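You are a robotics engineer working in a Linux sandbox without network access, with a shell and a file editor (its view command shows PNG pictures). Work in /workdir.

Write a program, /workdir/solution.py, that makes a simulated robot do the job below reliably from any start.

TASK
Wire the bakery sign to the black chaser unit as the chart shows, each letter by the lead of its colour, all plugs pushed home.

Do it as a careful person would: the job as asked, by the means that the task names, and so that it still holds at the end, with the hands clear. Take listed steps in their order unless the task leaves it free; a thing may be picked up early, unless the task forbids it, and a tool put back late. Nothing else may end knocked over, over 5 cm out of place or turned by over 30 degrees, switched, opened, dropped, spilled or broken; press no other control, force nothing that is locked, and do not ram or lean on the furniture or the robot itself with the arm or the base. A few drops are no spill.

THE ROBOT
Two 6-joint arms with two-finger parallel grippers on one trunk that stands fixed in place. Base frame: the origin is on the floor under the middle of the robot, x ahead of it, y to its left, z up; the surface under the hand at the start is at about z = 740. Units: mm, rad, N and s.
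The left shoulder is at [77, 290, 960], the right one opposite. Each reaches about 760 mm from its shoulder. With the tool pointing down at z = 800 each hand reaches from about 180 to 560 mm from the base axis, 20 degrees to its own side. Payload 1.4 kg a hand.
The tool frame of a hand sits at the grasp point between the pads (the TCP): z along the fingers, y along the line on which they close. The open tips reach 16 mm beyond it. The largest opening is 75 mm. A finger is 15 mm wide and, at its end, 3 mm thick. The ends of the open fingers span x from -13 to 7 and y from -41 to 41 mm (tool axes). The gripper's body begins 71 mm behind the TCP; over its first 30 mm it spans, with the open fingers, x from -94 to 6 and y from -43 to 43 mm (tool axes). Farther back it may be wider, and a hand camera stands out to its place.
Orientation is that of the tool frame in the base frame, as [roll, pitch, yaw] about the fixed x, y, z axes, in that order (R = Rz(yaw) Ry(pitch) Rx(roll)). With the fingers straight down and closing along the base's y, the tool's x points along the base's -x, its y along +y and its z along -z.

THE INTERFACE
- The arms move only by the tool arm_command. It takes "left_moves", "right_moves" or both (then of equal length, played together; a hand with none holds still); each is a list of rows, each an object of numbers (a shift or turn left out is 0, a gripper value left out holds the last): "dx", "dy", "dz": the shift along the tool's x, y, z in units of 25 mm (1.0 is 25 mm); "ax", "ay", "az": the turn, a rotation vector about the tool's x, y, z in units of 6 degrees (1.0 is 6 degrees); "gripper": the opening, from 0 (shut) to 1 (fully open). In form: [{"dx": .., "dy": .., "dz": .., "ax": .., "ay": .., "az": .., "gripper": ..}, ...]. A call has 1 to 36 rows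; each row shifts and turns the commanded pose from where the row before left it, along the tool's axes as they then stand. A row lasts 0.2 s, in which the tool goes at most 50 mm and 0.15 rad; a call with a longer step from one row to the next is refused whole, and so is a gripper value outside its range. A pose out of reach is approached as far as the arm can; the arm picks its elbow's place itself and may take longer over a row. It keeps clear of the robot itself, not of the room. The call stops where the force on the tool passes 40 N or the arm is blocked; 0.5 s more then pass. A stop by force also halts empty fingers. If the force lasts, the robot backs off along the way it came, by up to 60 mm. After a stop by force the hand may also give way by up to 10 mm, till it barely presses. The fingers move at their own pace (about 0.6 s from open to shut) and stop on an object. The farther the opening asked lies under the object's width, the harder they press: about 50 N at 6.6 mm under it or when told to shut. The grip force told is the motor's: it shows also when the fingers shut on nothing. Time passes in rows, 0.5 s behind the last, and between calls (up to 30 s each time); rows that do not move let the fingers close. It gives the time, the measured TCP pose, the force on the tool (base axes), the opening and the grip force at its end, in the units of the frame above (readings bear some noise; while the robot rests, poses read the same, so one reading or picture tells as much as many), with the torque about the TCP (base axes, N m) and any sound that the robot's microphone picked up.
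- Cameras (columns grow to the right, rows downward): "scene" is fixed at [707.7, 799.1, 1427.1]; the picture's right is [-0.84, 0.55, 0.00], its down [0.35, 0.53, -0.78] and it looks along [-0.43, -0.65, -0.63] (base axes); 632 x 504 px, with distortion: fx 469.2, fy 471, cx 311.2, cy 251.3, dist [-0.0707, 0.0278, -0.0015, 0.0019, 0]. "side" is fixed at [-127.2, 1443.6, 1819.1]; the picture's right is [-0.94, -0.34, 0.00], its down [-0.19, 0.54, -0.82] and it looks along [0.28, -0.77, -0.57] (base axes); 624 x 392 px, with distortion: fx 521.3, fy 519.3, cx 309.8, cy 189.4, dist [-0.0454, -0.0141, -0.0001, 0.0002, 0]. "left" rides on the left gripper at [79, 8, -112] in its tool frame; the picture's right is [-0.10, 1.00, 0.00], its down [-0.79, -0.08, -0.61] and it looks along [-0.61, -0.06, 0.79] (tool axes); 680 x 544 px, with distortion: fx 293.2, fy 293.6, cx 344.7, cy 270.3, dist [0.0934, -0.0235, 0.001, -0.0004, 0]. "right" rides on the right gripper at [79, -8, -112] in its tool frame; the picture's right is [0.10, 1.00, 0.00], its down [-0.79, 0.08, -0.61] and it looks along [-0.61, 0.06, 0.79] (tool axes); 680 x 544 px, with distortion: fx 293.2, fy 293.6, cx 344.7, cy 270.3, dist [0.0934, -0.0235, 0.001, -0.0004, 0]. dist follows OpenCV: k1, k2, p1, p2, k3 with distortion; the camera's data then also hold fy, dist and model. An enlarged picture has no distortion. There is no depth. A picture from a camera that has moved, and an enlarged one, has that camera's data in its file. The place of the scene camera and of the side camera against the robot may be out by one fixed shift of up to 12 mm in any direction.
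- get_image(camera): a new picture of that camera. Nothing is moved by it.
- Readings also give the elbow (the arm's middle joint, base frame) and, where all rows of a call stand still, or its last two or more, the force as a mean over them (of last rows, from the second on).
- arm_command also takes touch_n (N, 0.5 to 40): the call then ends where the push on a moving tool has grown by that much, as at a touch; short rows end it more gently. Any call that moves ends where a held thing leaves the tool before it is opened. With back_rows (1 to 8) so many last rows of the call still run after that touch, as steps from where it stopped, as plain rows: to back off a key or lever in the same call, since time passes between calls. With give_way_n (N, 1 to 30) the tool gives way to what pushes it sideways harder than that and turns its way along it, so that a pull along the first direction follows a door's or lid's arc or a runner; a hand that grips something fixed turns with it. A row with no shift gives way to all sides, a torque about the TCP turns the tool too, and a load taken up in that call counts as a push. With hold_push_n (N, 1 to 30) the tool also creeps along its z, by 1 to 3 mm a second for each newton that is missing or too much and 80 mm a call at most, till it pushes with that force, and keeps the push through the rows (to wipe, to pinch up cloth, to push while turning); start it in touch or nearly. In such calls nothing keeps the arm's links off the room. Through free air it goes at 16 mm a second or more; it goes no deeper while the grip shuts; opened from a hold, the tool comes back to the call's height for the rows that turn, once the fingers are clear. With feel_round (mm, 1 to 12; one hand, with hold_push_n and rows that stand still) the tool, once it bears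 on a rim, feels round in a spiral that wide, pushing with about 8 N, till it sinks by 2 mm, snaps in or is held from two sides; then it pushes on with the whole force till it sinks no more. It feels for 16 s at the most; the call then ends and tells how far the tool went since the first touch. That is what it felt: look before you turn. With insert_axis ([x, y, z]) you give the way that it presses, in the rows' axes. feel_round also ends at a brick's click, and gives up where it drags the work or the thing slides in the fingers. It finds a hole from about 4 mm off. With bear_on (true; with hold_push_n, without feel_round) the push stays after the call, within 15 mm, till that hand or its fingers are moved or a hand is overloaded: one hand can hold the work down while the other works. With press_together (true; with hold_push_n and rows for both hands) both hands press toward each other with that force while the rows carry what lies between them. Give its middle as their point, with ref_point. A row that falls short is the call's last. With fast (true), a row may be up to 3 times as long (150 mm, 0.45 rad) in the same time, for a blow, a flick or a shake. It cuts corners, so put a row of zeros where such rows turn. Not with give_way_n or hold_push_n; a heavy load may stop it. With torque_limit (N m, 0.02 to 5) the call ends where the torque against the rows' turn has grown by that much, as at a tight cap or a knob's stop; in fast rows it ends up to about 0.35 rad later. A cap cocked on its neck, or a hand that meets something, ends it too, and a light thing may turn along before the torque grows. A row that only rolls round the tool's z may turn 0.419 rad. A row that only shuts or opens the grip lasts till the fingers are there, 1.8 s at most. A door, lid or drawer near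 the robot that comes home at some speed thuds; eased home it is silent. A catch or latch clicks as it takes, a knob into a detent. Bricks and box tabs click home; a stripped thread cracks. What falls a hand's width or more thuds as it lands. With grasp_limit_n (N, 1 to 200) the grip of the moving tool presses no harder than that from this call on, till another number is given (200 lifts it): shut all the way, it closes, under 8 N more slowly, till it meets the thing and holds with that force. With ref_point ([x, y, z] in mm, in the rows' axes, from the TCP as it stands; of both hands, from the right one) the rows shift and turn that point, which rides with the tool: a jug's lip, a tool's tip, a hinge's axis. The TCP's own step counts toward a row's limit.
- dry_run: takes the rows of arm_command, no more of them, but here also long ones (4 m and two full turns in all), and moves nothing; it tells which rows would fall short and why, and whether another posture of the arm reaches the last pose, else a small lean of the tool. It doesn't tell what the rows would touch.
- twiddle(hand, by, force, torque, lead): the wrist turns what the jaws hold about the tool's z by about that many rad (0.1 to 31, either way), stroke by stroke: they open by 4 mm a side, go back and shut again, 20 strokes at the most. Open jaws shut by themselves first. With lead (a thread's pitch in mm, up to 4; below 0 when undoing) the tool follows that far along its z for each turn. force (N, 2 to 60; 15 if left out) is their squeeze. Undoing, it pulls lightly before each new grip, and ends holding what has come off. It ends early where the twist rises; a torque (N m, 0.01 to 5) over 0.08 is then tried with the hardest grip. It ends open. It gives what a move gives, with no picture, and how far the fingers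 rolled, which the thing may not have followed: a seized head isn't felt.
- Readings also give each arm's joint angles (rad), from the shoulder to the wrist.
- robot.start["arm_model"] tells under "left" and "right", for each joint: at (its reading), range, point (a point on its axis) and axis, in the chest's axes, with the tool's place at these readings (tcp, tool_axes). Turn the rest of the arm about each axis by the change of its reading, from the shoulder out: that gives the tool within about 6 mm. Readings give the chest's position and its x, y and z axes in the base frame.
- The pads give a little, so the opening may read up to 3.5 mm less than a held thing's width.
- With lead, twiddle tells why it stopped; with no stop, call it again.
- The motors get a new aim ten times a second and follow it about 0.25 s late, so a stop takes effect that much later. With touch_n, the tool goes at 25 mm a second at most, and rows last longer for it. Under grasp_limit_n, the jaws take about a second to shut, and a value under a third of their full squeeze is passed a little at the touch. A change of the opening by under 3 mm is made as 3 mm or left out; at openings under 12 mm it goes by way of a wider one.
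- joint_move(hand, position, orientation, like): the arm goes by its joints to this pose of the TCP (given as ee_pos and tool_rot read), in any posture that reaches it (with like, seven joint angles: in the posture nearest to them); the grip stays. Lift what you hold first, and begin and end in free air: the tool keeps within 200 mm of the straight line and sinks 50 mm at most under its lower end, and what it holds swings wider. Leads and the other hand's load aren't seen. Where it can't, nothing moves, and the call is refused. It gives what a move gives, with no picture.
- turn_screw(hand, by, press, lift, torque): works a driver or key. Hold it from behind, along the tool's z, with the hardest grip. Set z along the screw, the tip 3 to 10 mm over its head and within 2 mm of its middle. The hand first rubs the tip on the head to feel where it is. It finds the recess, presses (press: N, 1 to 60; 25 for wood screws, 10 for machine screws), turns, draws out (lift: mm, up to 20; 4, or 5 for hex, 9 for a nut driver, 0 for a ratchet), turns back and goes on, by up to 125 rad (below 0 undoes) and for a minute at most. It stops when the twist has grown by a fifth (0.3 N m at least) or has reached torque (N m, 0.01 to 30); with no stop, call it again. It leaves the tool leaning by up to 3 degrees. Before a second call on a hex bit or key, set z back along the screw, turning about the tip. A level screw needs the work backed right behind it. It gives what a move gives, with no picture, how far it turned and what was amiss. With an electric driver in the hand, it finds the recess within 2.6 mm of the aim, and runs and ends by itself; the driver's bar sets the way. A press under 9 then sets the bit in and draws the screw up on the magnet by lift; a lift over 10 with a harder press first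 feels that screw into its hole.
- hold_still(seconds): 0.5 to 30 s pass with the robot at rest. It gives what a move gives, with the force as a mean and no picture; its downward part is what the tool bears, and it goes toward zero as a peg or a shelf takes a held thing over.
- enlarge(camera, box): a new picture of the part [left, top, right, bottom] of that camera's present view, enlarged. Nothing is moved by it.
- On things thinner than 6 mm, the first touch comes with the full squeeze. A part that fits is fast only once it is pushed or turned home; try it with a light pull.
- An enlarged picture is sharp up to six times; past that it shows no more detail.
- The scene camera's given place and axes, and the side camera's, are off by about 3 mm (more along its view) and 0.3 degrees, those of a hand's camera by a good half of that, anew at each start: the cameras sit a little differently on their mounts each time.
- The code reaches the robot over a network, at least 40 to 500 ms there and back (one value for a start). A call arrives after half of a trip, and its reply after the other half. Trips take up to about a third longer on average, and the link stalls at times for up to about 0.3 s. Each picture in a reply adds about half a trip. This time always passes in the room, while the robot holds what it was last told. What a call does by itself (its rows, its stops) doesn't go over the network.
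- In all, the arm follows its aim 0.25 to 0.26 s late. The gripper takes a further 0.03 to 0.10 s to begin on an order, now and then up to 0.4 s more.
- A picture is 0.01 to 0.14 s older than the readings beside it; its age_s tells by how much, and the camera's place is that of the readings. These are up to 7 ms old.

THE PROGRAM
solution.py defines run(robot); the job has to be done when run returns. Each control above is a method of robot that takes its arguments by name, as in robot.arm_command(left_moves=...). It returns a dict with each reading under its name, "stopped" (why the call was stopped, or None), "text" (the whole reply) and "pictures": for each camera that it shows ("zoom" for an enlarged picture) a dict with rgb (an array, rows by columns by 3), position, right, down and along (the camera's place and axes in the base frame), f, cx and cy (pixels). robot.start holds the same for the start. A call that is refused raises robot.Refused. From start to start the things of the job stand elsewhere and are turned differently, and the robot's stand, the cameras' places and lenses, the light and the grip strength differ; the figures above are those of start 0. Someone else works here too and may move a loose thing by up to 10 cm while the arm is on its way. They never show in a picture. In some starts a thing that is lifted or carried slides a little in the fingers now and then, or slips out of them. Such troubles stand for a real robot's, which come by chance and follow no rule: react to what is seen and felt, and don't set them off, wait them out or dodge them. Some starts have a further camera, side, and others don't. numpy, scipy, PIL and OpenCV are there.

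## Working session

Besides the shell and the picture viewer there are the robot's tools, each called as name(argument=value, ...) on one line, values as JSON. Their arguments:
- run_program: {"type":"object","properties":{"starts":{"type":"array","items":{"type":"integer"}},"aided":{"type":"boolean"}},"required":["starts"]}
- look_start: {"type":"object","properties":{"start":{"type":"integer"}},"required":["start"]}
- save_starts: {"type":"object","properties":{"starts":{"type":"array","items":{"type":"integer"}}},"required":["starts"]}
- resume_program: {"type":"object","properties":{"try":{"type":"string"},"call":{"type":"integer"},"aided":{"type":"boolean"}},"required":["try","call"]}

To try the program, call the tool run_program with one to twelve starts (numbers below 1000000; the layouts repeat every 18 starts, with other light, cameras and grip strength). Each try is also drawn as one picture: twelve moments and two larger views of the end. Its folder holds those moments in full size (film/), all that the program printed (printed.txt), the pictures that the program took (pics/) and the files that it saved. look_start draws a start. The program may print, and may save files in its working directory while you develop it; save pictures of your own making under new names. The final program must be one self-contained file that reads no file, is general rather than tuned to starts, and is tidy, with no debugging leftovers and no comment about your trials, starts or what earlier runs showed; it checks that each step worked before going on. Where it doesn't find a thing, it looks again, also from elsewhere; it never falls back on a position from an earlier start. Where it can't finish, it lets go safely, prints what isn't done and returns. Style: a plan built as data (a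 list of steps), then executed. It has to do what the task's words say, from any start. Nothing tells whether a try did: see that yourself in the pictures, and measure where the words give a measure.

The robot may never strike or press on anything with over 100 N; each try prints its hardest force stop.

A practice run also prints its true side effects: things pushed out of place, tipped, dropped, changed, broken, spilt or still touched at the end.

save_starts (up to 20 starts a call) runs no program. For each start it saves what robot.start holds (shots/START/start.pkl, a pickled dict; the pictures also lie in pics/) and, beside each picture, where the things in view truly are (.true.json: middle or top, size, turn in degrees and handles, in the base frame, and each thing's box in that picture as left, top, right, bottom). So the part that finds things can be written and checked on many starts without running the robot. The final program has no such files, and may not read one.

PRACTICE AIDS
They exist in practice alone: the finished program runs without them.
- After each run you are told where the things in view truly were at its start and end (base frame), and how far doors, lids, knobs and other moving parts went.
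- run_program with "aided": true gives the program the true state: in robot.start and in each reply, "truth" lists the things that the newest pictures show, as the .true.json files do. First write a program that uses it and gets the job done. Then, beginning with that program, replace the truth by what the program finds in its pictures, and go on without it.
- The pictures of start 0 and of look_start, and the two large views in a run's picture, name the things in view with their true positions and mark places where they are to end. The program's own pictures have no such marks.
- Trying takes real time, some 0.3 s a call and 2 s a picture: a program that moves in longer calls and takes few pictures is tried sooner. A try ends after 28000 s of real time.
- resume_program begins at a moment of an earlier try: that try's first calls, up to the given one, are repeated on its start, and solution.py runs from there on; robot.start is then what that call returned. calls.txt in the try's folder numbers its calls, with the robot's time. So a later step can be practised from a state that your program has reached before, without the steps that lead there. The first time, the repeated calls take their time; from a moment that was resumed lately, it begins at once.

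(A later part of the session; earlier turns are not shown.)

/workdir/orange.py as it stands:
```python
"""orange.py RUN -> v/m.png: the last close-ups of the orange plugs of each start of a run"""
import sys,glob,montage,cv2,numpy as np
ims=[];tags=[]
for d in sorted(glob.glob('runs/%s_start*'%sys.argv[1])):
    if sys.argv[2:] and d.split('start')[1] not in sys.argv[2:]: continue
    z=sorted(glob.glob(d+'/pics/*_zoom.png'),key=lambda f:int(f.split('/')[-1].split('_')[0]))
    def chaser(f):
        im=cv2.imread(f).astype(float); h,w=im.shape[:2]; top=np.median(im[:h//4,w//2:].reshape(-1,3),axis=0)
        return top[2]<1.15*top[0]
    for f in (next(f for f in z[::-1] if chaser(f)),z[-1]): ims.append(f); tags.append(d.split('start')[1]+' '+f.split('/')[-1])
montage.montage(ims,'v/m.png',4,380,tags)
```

View /workdir/v/m.png

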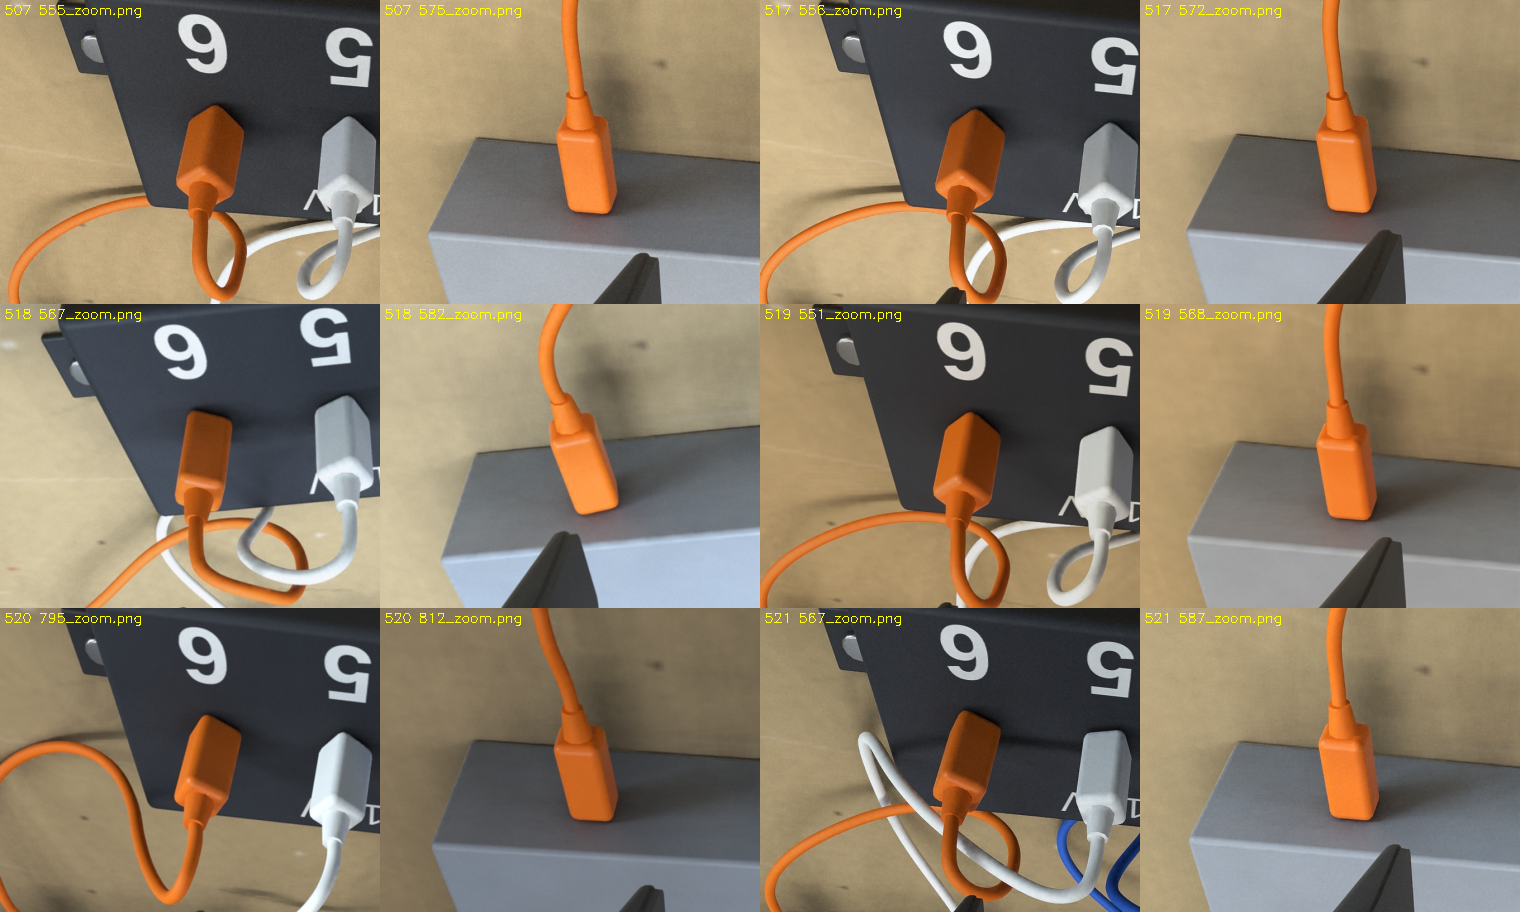

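View /workdir/runs/048_start520/film.png

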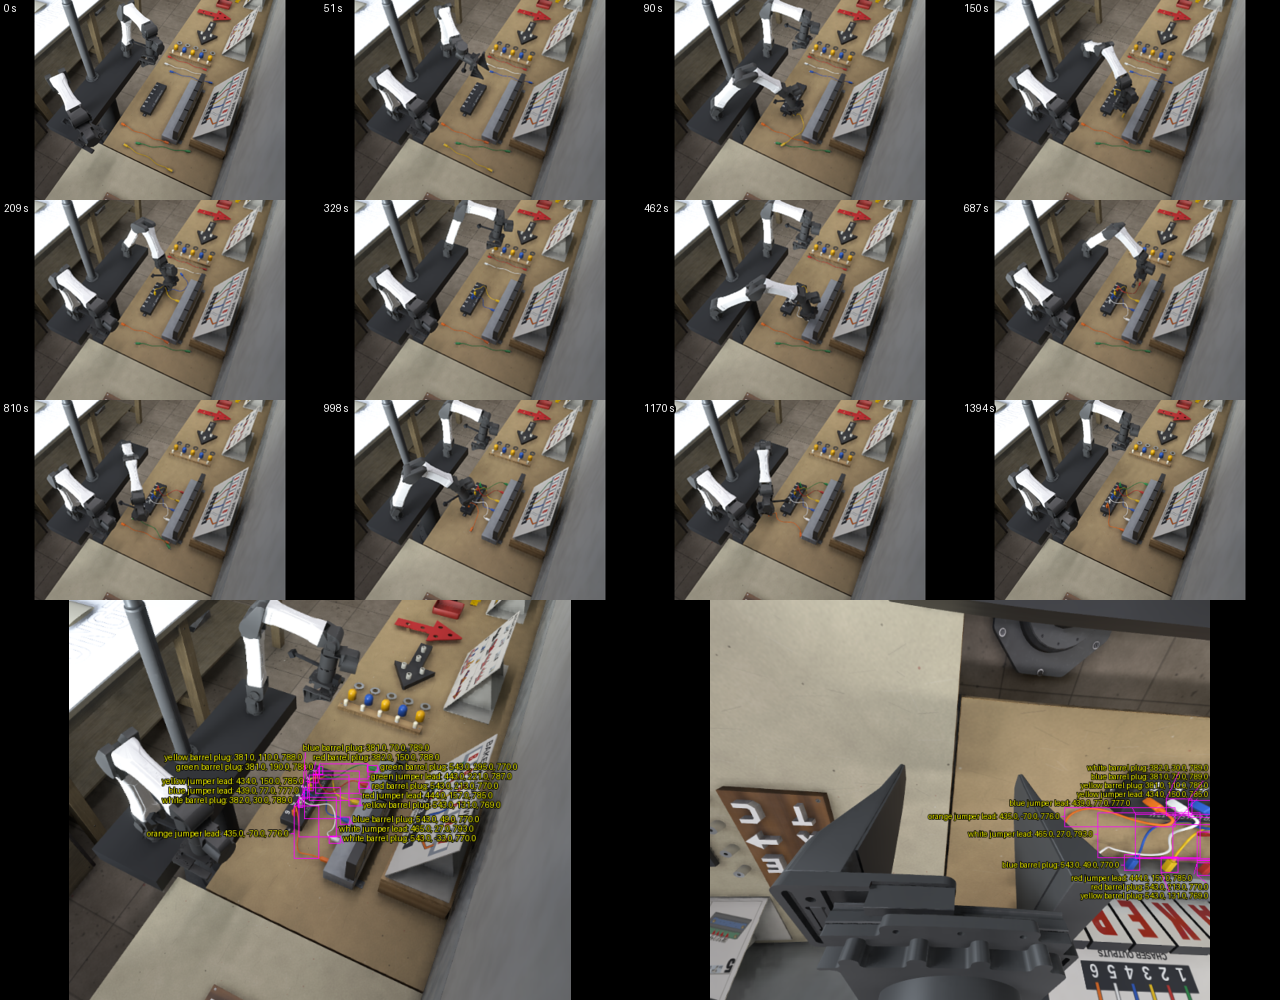

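run_program(starts=[90001,90002,90004,90005,90006,90008])

```text
start 90001: the program ran to its end; ended at 941 s after 498 calls; force stops 1, the hardest at 40 N; side effects: none; picture: runs/049_start90001/film.png
truly, at the start (base frame, mm): green jumper lead middle [434.0, -312.0, 743.0]; green barrel plug middle [281.0, -315.0, 746.0], turned -89.0 degrees; green barrel plug middle [588.0, -309.0, 746.0], turned -89.0 degrees; red jumper lead middle [513.0, 418.0, 743.0]; red barrel plug middle [360.0, 414.0, 746.0], turned -89.0 degrees; red barrel plug middle [666.0, 427.0, 746.0], turned -87.0 degrees; yellow jumper lead middle [433.0, -362.0, 743.0]; yellow barrel plug middle [280.0, -350.0, 746.0], turned -94.0 degrees; yellow barrel plug middle [586.0, -372.0, 746.0], turned -94.0 degrees; blue jumper lead middle [427.0, 333.0, 743.0]; blue barrel plug middle [274.0, 332.0, 746.0], turned -89.0 degrees; blue barrel plug middle [581.0, 335.0, 746.0], turned -89.0 degrees; white jumper lead middle [404.0, 398.0, 743.0]; white barrel plug middle [252.0, 420.0, 746.0], turned -98.0 degrees; white barrel plug middle [555.0, 378.0, 746.0], turned -98.0 degrees; orange jumper lead middle [458.0, -244.0, 743.0]
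truly, at the end (base frame, mm): green jumper lead middle [379.0, 204.0, 776.0]; green barrel plug middle [332.0, 140.0, 788.0], turned -29.0 degrees; green barrel plug middle [493.0, 245.0, 770.0], turned 172.0 degrees; red jumper lead middle [393.0, 102.0, 787.0]; red barrel plug middle [332.0, 99.0, 788.0], turned -142.0 degrees; red barrel plug middle [493.0, 163.0, 770.0], turned 167.0 degrees; yellow jumper lead middle [381.0, 102.0, 786.0]; yellow barrel plug middle [332.0, 59.0, 788.0], turned -19.0 degrees; yellow barrel plug middle [493.0, 81.0, 770.0], turned -91.0 degrees; blue jumper lead middle [390.0, 23.0, 776.0]; blue barrel plug middle [333.0, 20.0, 788.0], turned -151.0 degrees; blue barrel plug middle [493.0, -1.0, 770.0], turned -90.0 degrees; white jumper lead middle [377.0, -80.0, 780.0]; white barrel plug middle [332.0, -20.0, 788.0], turned -156.0 degrees; white barrel plug middle [493.0, -83.0, 770.0], turned -90.0 degrees; orange jumper lead middle [390.0, -95.0, 780.0]
All twelve plugs are home.

start 90002: the program ran to its end; ended at 916 s after 524 calls; force stops 0; side effects: none; picture: runs/049_start90002/film.png
truly, at the start (base frame, mm): green jumper lead middle [597.0, -190.0, 743.0]; green barrel plug middle [444.0, -186.0, 746.0], turned -91.0 degrees; green barrel plug middle [751.0, -194.0, 746.0], turned -91.0 degrees; red jumper lead middle [534.0, 500.0, 743.0]; red barrel plug middle [381.0, 493.0, 746.0], turned -87.0 degrees; red barrel plug middle [687.0, 509.0, 746.0], turned -85.0 degrees; yellow jumper lead middle [485.0, -293.0, 743.0]; yellow barrel plug middle [333.0, -273.0, 746.0], turned -97.0 degrees; yellow barrel plug middle [637.0, -311.0, 746.0], turned -97.0 degrees; blue jumper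 lead middle [572.0, 391.0, 743.0]; blue barrel plug middle [421.0, 363.0, 746.0], turned -79.0 degrees; blue barrel plug middle [722.0, 421.0, 746.0], turned -79.0 degrees; white jumper lead middle [450.0, 461.0, 743.0]; white barrel plug middle [305.0, 412.0, 746.0], turned -75.0 degrees; white barrel plug middle [583.0, 534.0, 747.0], turned -55.0 degrees; orange jumper lead middle [484.0, -207.0, 743.0]
truly, at the end (base frame, mm): green jumper lead middle [442.0, 222.0, 786.0]; green barrel plug middle [381.0, 190.0, 788.0], turned -139.0 degrees; green barrel plug middle [543.0, 295.0, 770.0], turned 90.0 degrees; red jumper lead middle [443.0, 157.0, 785.0]; red barrel plug middle [381.0, 150.0, 788.0], turned -115.0 degrees; red barrel plug middle [543.0, 213.0, 770.0], turned -155.0 degrees; yellow jumper lead middle [434.0, 150.0, 785.0]; yellow barrel plug middle [382.0, 110.0, 788.0], turned -37.0 degrees; yellow barrel plug middle [543.0, 131.0, 769.0], turned 175.0 degrees; blue jumper lead middle [439.0, 77.0, 777.0]; blue barrel plug middle [381.0, 70.0, 788.0], turned -125.0 degrees; blue barrel plug middle [543.0, 49.0, 770.0], turned -90.0 degrees; white jumper lead middle [441.0, 13.0, 775.0]; white barrel plug middle [381.0, 30.0, 788.0], turned -130.0 degrees; white barrel plug middle [543.0, -33.0, 770.0], turned -90.0 degrees; orange jumper lead middle [442.0, -48.0, 781.0]
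All twelve plugs are home.

start 90004: the program ran to its end; ended at 1011 s after 517 calls; force stops 0; side effects: none; picture: runs/049_start90004/film.png
truly, at the start (base frame, mm): green jumper lead middle [456.0, -256.0, 743.0]; green barrel plug middle [305.0, -241.0, 746.0], turned -89.0 degrees; green barrel plug middle [597.0, -309.0, 753.0], turned -121.0 degrees; red jumper lead middle [551.0, 431.0, 743.0]; red barrel plug middle [400.0, 404.0, 746.0], turned -80.0 degrees; red barrel plug middle [701.0, 461.0, 746.0], turned -79.0 degrees; yellow jumper lead middle [476.0, -326.0, 743.0]; yellow barrel plug middle [323.0, -326.0, 746.0], turned -90.0 degrees; yellow barrel plug middle [629.0, -324.0, 746.0], turned -90.0 degrees; blue jumper lead middle [552.0, 335.0, 743.0]; blue barrel plug middle [407.0, 287.0, 746.0], turned -71.0 degrees; blue barrel plug middle [697.0, 385.0, 746.0], turned -71.0 degrees; white jumper lead middle [452.0, 396.0, 743.0]; white barrel plug middle [299.0, 396.0, 746.0], turned -93.0 degrees; white barrel plug middle [605.0, 404.0, 746.0], turned -89.0 degrees; orange jumper lead middle [553.0, -220.0, 743.0]
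truly, at the end (base frame, mm): green jumper lead middle [443.0, 220.0, 786.0]; green barrel plug middle [381.0, 190.0, 788.0], turned -139.0 degrees; green barrel plug middle [543.0, 295.0, 769.0], turned -8.0 degrees; red jumper lead middle [443.0, 152.0, 791.0]; red barrel plug middle [382.0, 150.0, 788.0], turned -146.0 degrees; red barrel plug middle [543.0, 213.0, 770.0], turned 0.0 degrees; yellow jumper lead middle [434.0, 152.0, 788.0]; yellow barrel plug middle [382.0, 110.0, 788.0], turned -36.0 degrees; yellow barrel plug middle [543.0, 131.0, 770.0], turned -156.0 degrees; blue jumper lead middle [442.0, 84.0, 789.0]; blue barrel plug middle [381.0, 70.0, 788.0], turned -126.0 degrees; blue barrel plug middle [543.0, 49.0, 770.0], turned -120.0 degrees; white jumper lead middle [441.0, 13.0, 774.0]; white barrel plug middle [381.0, 30.0, 788.0], turned -131.0 degrees; white barrel plug middle [542.0, -33.0, 769.0], turned -90.0 degrees; orange jumper lead middle [442.0, -48.0, 781.0]
All twelve plugs are home.

start 90005: the program ran to its end; ended at 892 s after 504 calls; force stops 0; side effects: none; picture: runs/049_start90005/film.png
truly, at the start (base frame, mm): green jumper lead middle [460.0, -358.0, 743.0]; green barrel plug middle [307.0, -357.0, 746.0], turned -90.0 degrees; green barrel plug middle [613.0, -357.0, 746.0], turned -90.0 degrees; red jumper lead middle [482.0, 314.0, 744.0]; red barrel plug middle [344.0, 250.0, 746.0], turned -67.0 degrees; red barrel plug middle [621.0, 379.0, 746.0], turned -67.0 degrees; yellow jumper lead middle [428.0, -411.0, 743.0]; yellow barrel plug middle [275.0, -418.0, 746.0], turned -87.0 degrees; yellow barrel plug middle [581.0, -402.0, 746.0], turned -87.0 degrees; blue jumper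 lead middle [518.0, 285.0, 744.0]; blue barrel plug middle [366.0, 292.0, 747.0], turned -94.0 degrees; blue barrel plug middle [671.0, 285.0, 746.0], turned -89.0 degrees; white jumper lead middle [442.0, 307.0, 743.0]; white barrel plug middle [290.0, 317.0, 746.0], turned -94.0 degrees; white barrel plug middle [595.0, 304.0, 746.0], turned -89.0 degrees; orange jumper lead middle [408.0, -279.0, 743.0]
truly, at the end (base frame, mm): green jumper lead middle [380.0, 153.0, 776.0]; green barrel plug middle [332.0, 89.0, 788.0], turned -34.0 degrees; green barrel plug middle [493.0, 195.0, 770.0], turned -179.0 degrees; red jumper lead middle [395.0, 51.0, 789.0]; red barrel plug middle [332.0, 49.0, 788.0], turned -162.0 degrees; red barrel plug middle [493.0, 113.0, 770.0], turned -118.0 degrees; yellow jumper lead middle [391.0, 46.0, 779.0]; yellow barrel plug middle [332.0, 10.0, 788.0], turned -25.0 degrees; yellow barrel plug middle [493.0, 31.0, 770.0], turned -90.0 degrees; blue jumper lead middle [389.0, -26.0, 776.0]; blue barrel plug middle [332.0, -29.0, 788.0], turned -139.0 degrees; blue barrel plug middle [493.0, -51.0, 770.0], turned -90.0 degrees; white jumper lead middle [389.0, -94.0, 775.0]; white barrel plug middle [331.0, -69.0, 788.0], turned -144.0 degrees; white barrel plug middle [493.0, -133.0, 769.0], turned -91.0 degrees; orange jumper lead middle [392.0, -144.0, 781.0]
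All twelve plugs are home.

start 90006: the program ran to its end; ended at 1130 s after 589 calls; force stops 0; side effects: none; picture: runs/049_start90006/film.png
truly, at the start (base frame, mm): green jumper lead middle [457.0, -202.0, 745.0]; green barrel plug middle [304.0, -192.0, 746.0], turned -99.0 degrees; green barrel plug middle [609.0, -197.0, 746.0], turned -88.0 degrees; red jumper lead middle [438.0, 374.0, 743.0]; red barrel plug middle [287.0, 352.0, 746.0], turned -82.0 degrees; red barrel plug middle [590.0, 398.0, 746.0], turned -82.0 degrees; yellow jumper lead middle [472.0, -305.0, 743.0]; yellow barrel plug middle [318.0, -311.0, 746.0], turned -88.0 degrees; yellow barrel plug middle [625.0, -299.0, 746.0], turned -88.0 degrees; blue jumper lead middle [365.0, 387.0, 743.0]; blue barrel plug middle [212.0, 374.0, 746.0], turned -86.0 degrees; blue barrel plug middle [518.0, 396.0, 746.0], turned -93.0 degrees; white jumper lead middle [408.0, 436.0, 743.0]; white barrel plug middle [255.0, 432.0, 746.0], turned -88.0 degrees; white barrel plug middle [561.0, 441.0, 746.0], turned -88.0 degrees; orange jumper lead middle [397.0, -192.0, 743.0]
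truly, at the end (base frame, mm): green jumper lead middle [322.0, 257.0, 785.0]; green barrel plug middle [282.0, 189.0, 788.0], turned -22.0 degrees; green barrel plug middle [443.0, 295.0, 770.0], turned 3.0 degrees; red jumper lead middle [341.0, 155.0, 787.0]; red barrel plug middle [281.0, 150.0, 788.0], turned -126.0 degrees; red barrel plug middle [443.0, 213.0, 770.0], turned 173.0 degrees; yellow jumper lead middle [330.0, 153.0, 786.0]; yellow barrel plug middle [282.0, 110.0, 788.0], turned -11.0 degrees; yellow barrel plug middle [443.0, 132.0, 770.0], turned -92.0 degrees; blue jumper lead middle [336.0, 27.0, 785.0]; blue barrel plug middle [282.0, 71.0, 789.0], turned -169.0 degrees; blue barrel plug middle [443.0, 49.0, 770.0], turned -89.0 degrees; white jumper lead middle [316.0, -12.0, 792.0]; white barrel plug middle [281.0, 30.0, 788.0], turned -173.0 degrees; white barrel plug middle [443.0, -33.0, 770.0], turned -89.0 degrees; orange jumper lead middle [337.0, -38.0, 789.0]
plug the white lead into output 5: the plug does not look home
All twelve plugs are home.

start 90008: the program ran to its end; ended at 964 s after 514 calls; force stops 0; side effects: none; picture: runs/049_start90008/film.png
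truly, at the start (base frame, mm): green jumper lead middle [505.0, -318.0, 743.0]; green barrel plug middle [354.0, -290.0, 747.0], turned -100.0 degrees; green barrel plug middle [655.0, -345.0, 746.0], turned -100.0 degrees; red jumper lead middle [500.0, 301.0, 745.0]; red barrel plug middle [355.0, 343.0, 748.0], turned -114.0 degrees; red barrel plug middle [653.0, 291.0, 746.0], turned -90.0 degrees; yellow jumper lead middle [397.0, -365.0, 743.0]; yellow barrel plug middle [244.0, -357.0, 746.0], turned -93.0 degrees; yellow barrel plug middle [550.0, -373.0, 746.0], turned -93.0 degrees; blue jumper lead middle [421.0, 302.0, 744.0]; blue barrel plug middle [268.0, 299.0, 746.0], turned -87.0 degrees; blue barrel plug middle [574.0, 298.0, 747.0], turned -94.0 degrees; white jumper lead middle [392.0, 299.0, 745.0]; white barrel plug middle [249.0, 247.0, 746.0], turned -72.0 degrees; white barrel plug middle [538.0, 346.0, 746.0], turned -78.0 degrees; orange jumper lead middle [411.0, -301.0, 743.0]
truly, at the end (base frame, mm): green jumper lead middle [374.0, 157.0, 781.0]; green barrel plug middle [332.0, 89.0, 788.0], turned -19.0 degrees; green barrel plug middle [493.0, 195.0, 770.0], turned -90.0 degrees; red jumper lead middle [392.0, 54.0, 784.0]; red barrel plug middle [332.0, 50.0, 788.0], turned -131.0 degrees; red barrel plug middle [493.0, 113.0, 770.0], turned 36.0 degrees; yellow jumper lead middle [393.0, 41.0, 778.0]; yellow barrel plug middle [332.0, 10.0, 788.0], turned -25.0 degrees; yellow barrel plug middle [493.0, 31.0, 770.0], turned -90.0 degrees; blue jumper lead middle [388.0, -27.0, 778.0]; blue barrel plug middle [333.0, -30.0, 788.0], turned -138.0 degrees; blue barrel plug middle [493.0, -51.0, 769.0], turned -172.0 degrees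; white jumper lead middle [390.0, -89.0, 776.0]; white barrel plug middle [331.0, -69.0, 788.0], turned -142.0 degrees; white barrel plug middle [493.0, -133.0, 770.0], turned -90.0 degrees; orange jumper lead middle [393.0, -146.0, 779.0]
All twelve plugs are home.
```

```bash
cd /workdir && md5sum solution.py final1.py && python3 orange.py 049 && ls -la v/m.png && for d in runs/049_*; do echo "== $d"; cat $d/printed.txt; done; grep -n -i "force\|stopp" runs/049_start90001/calls.txt | head -10
```

```text
f3db00e6738cba2079851320a94c154e  solution.py
f3db00e6738cba2079851320a94c154e  final1.py
-rw-r--r-- 1 agent agent 1650605 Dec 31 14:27 v/m.png
== runs/049_start90001
All twelve plugs are home.
== runs/049_start90002
All twelve plugs are home.
== runs/049_start90004
All twelve plugs are home.
== runs/049_start90005
All twelve plugs are home.
== runs/049_start90006
plug the white lead into output 5: the plug does not look home
All twelve plugs are home.
== runs/049_start90008
All twelve plugs are home.
```

View /workdir/v/m.png

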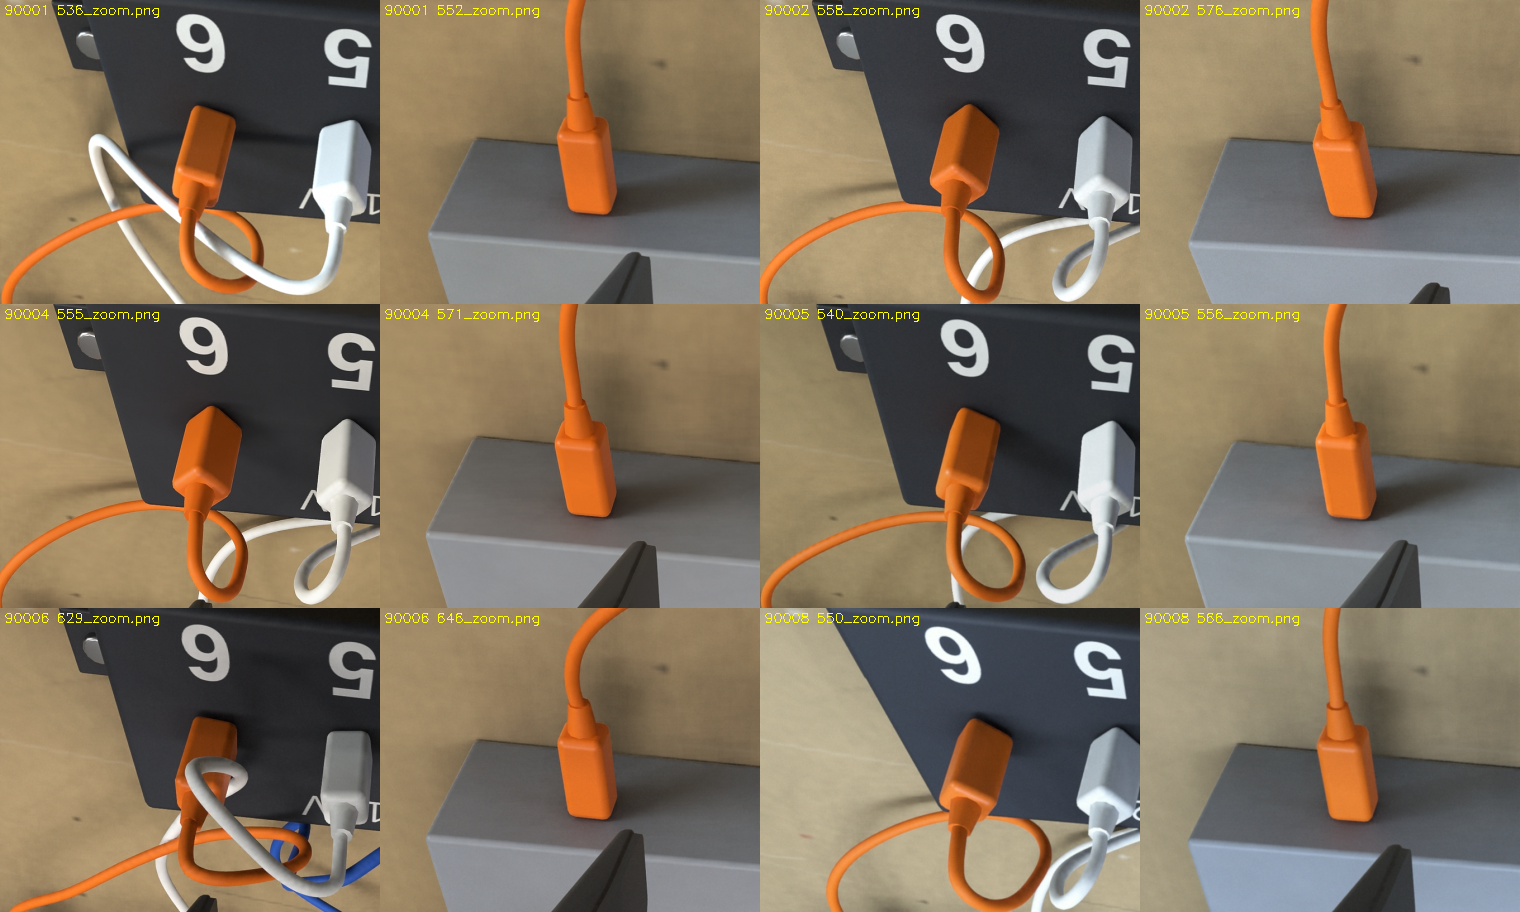

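View /workdir/runs/049_start90006/film.png

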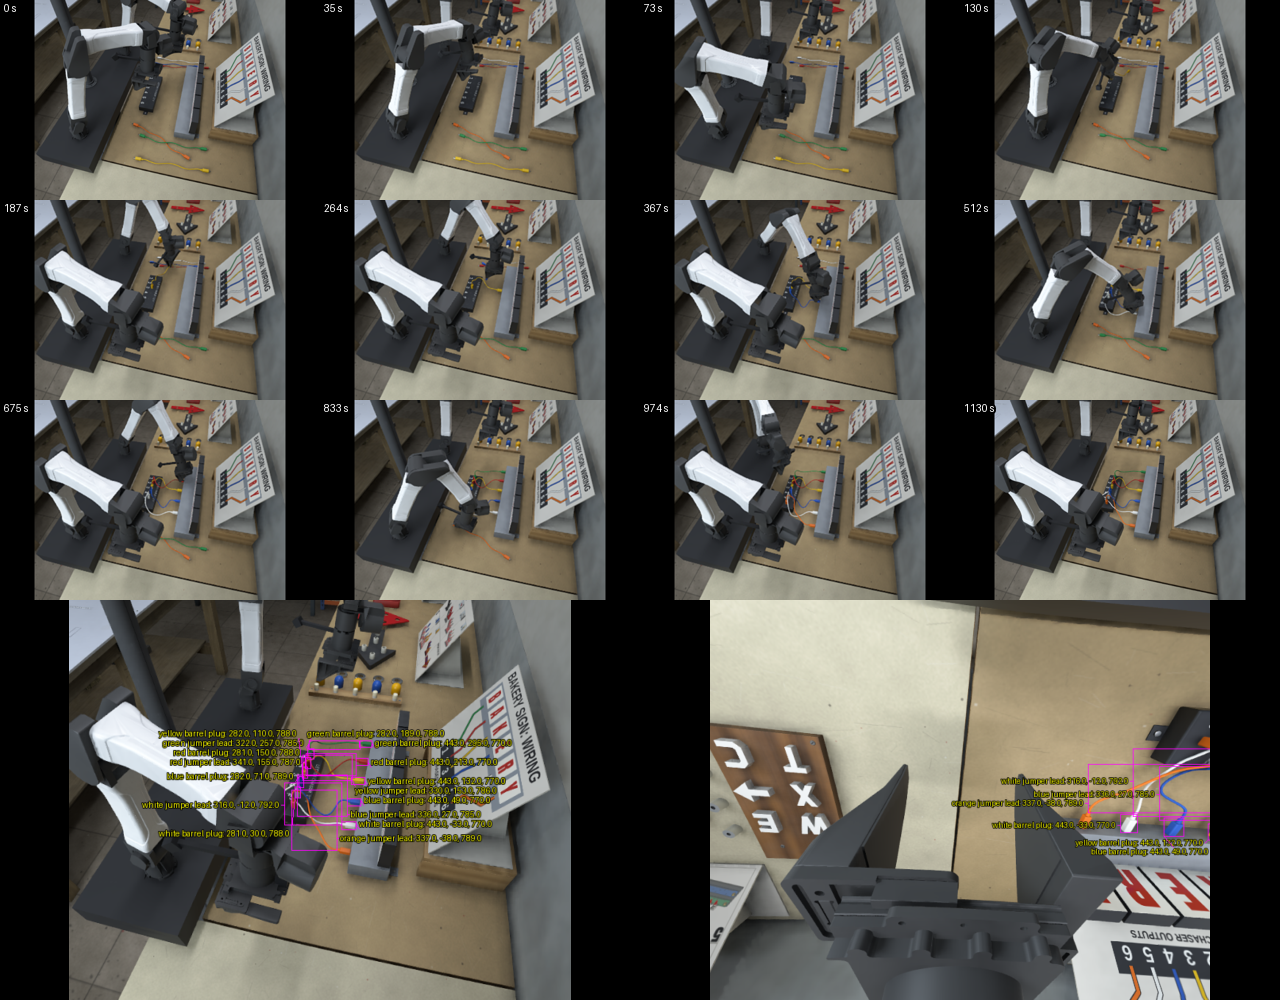

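```bash
cd /workdir && python3 - <<'E'
import glob, os, cv2, numpy as np
fs = sorted(f for f in glob.glob('runs/049_start90006/pics/*_zoom.png') if 595 <= int(os.path.basename(f).split('_')[0]) <= 630)
print([os.path.basename(f) for f in fs])
tiles=[]
for f in fs[-20:]:
    im=cv2.resize(cv2.imread(f),(380,304))
    cv2.putText(im,os.path.basename(f),(4,16),0,0.5,(0,255,255),1)
    tiles.append(im)
while len(tiles)%4: tiles.append(np.zeros((304,380,3),np.uint8))
cv2.imwrite('v/blue90006.png',np.vstack([np.hstack(tiles[i:i+4]) for i in range(0,len(tiles),4)]))
E
```

```text
['595_zoom.png', '616_zoom.png', '618_zoom.png', '620_zoom.png', '623_zoom.png', '625_zoom.png', '629_zoom.png']
```

View /workdir/v/blue90006.png

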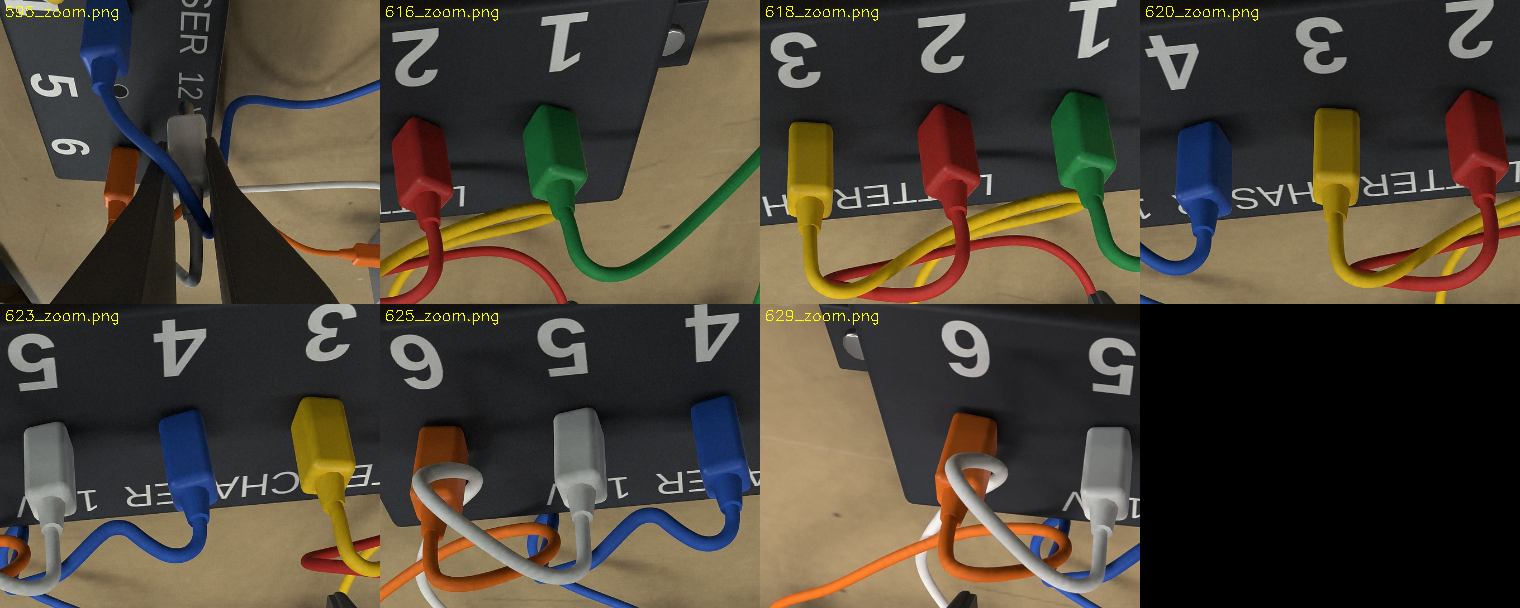

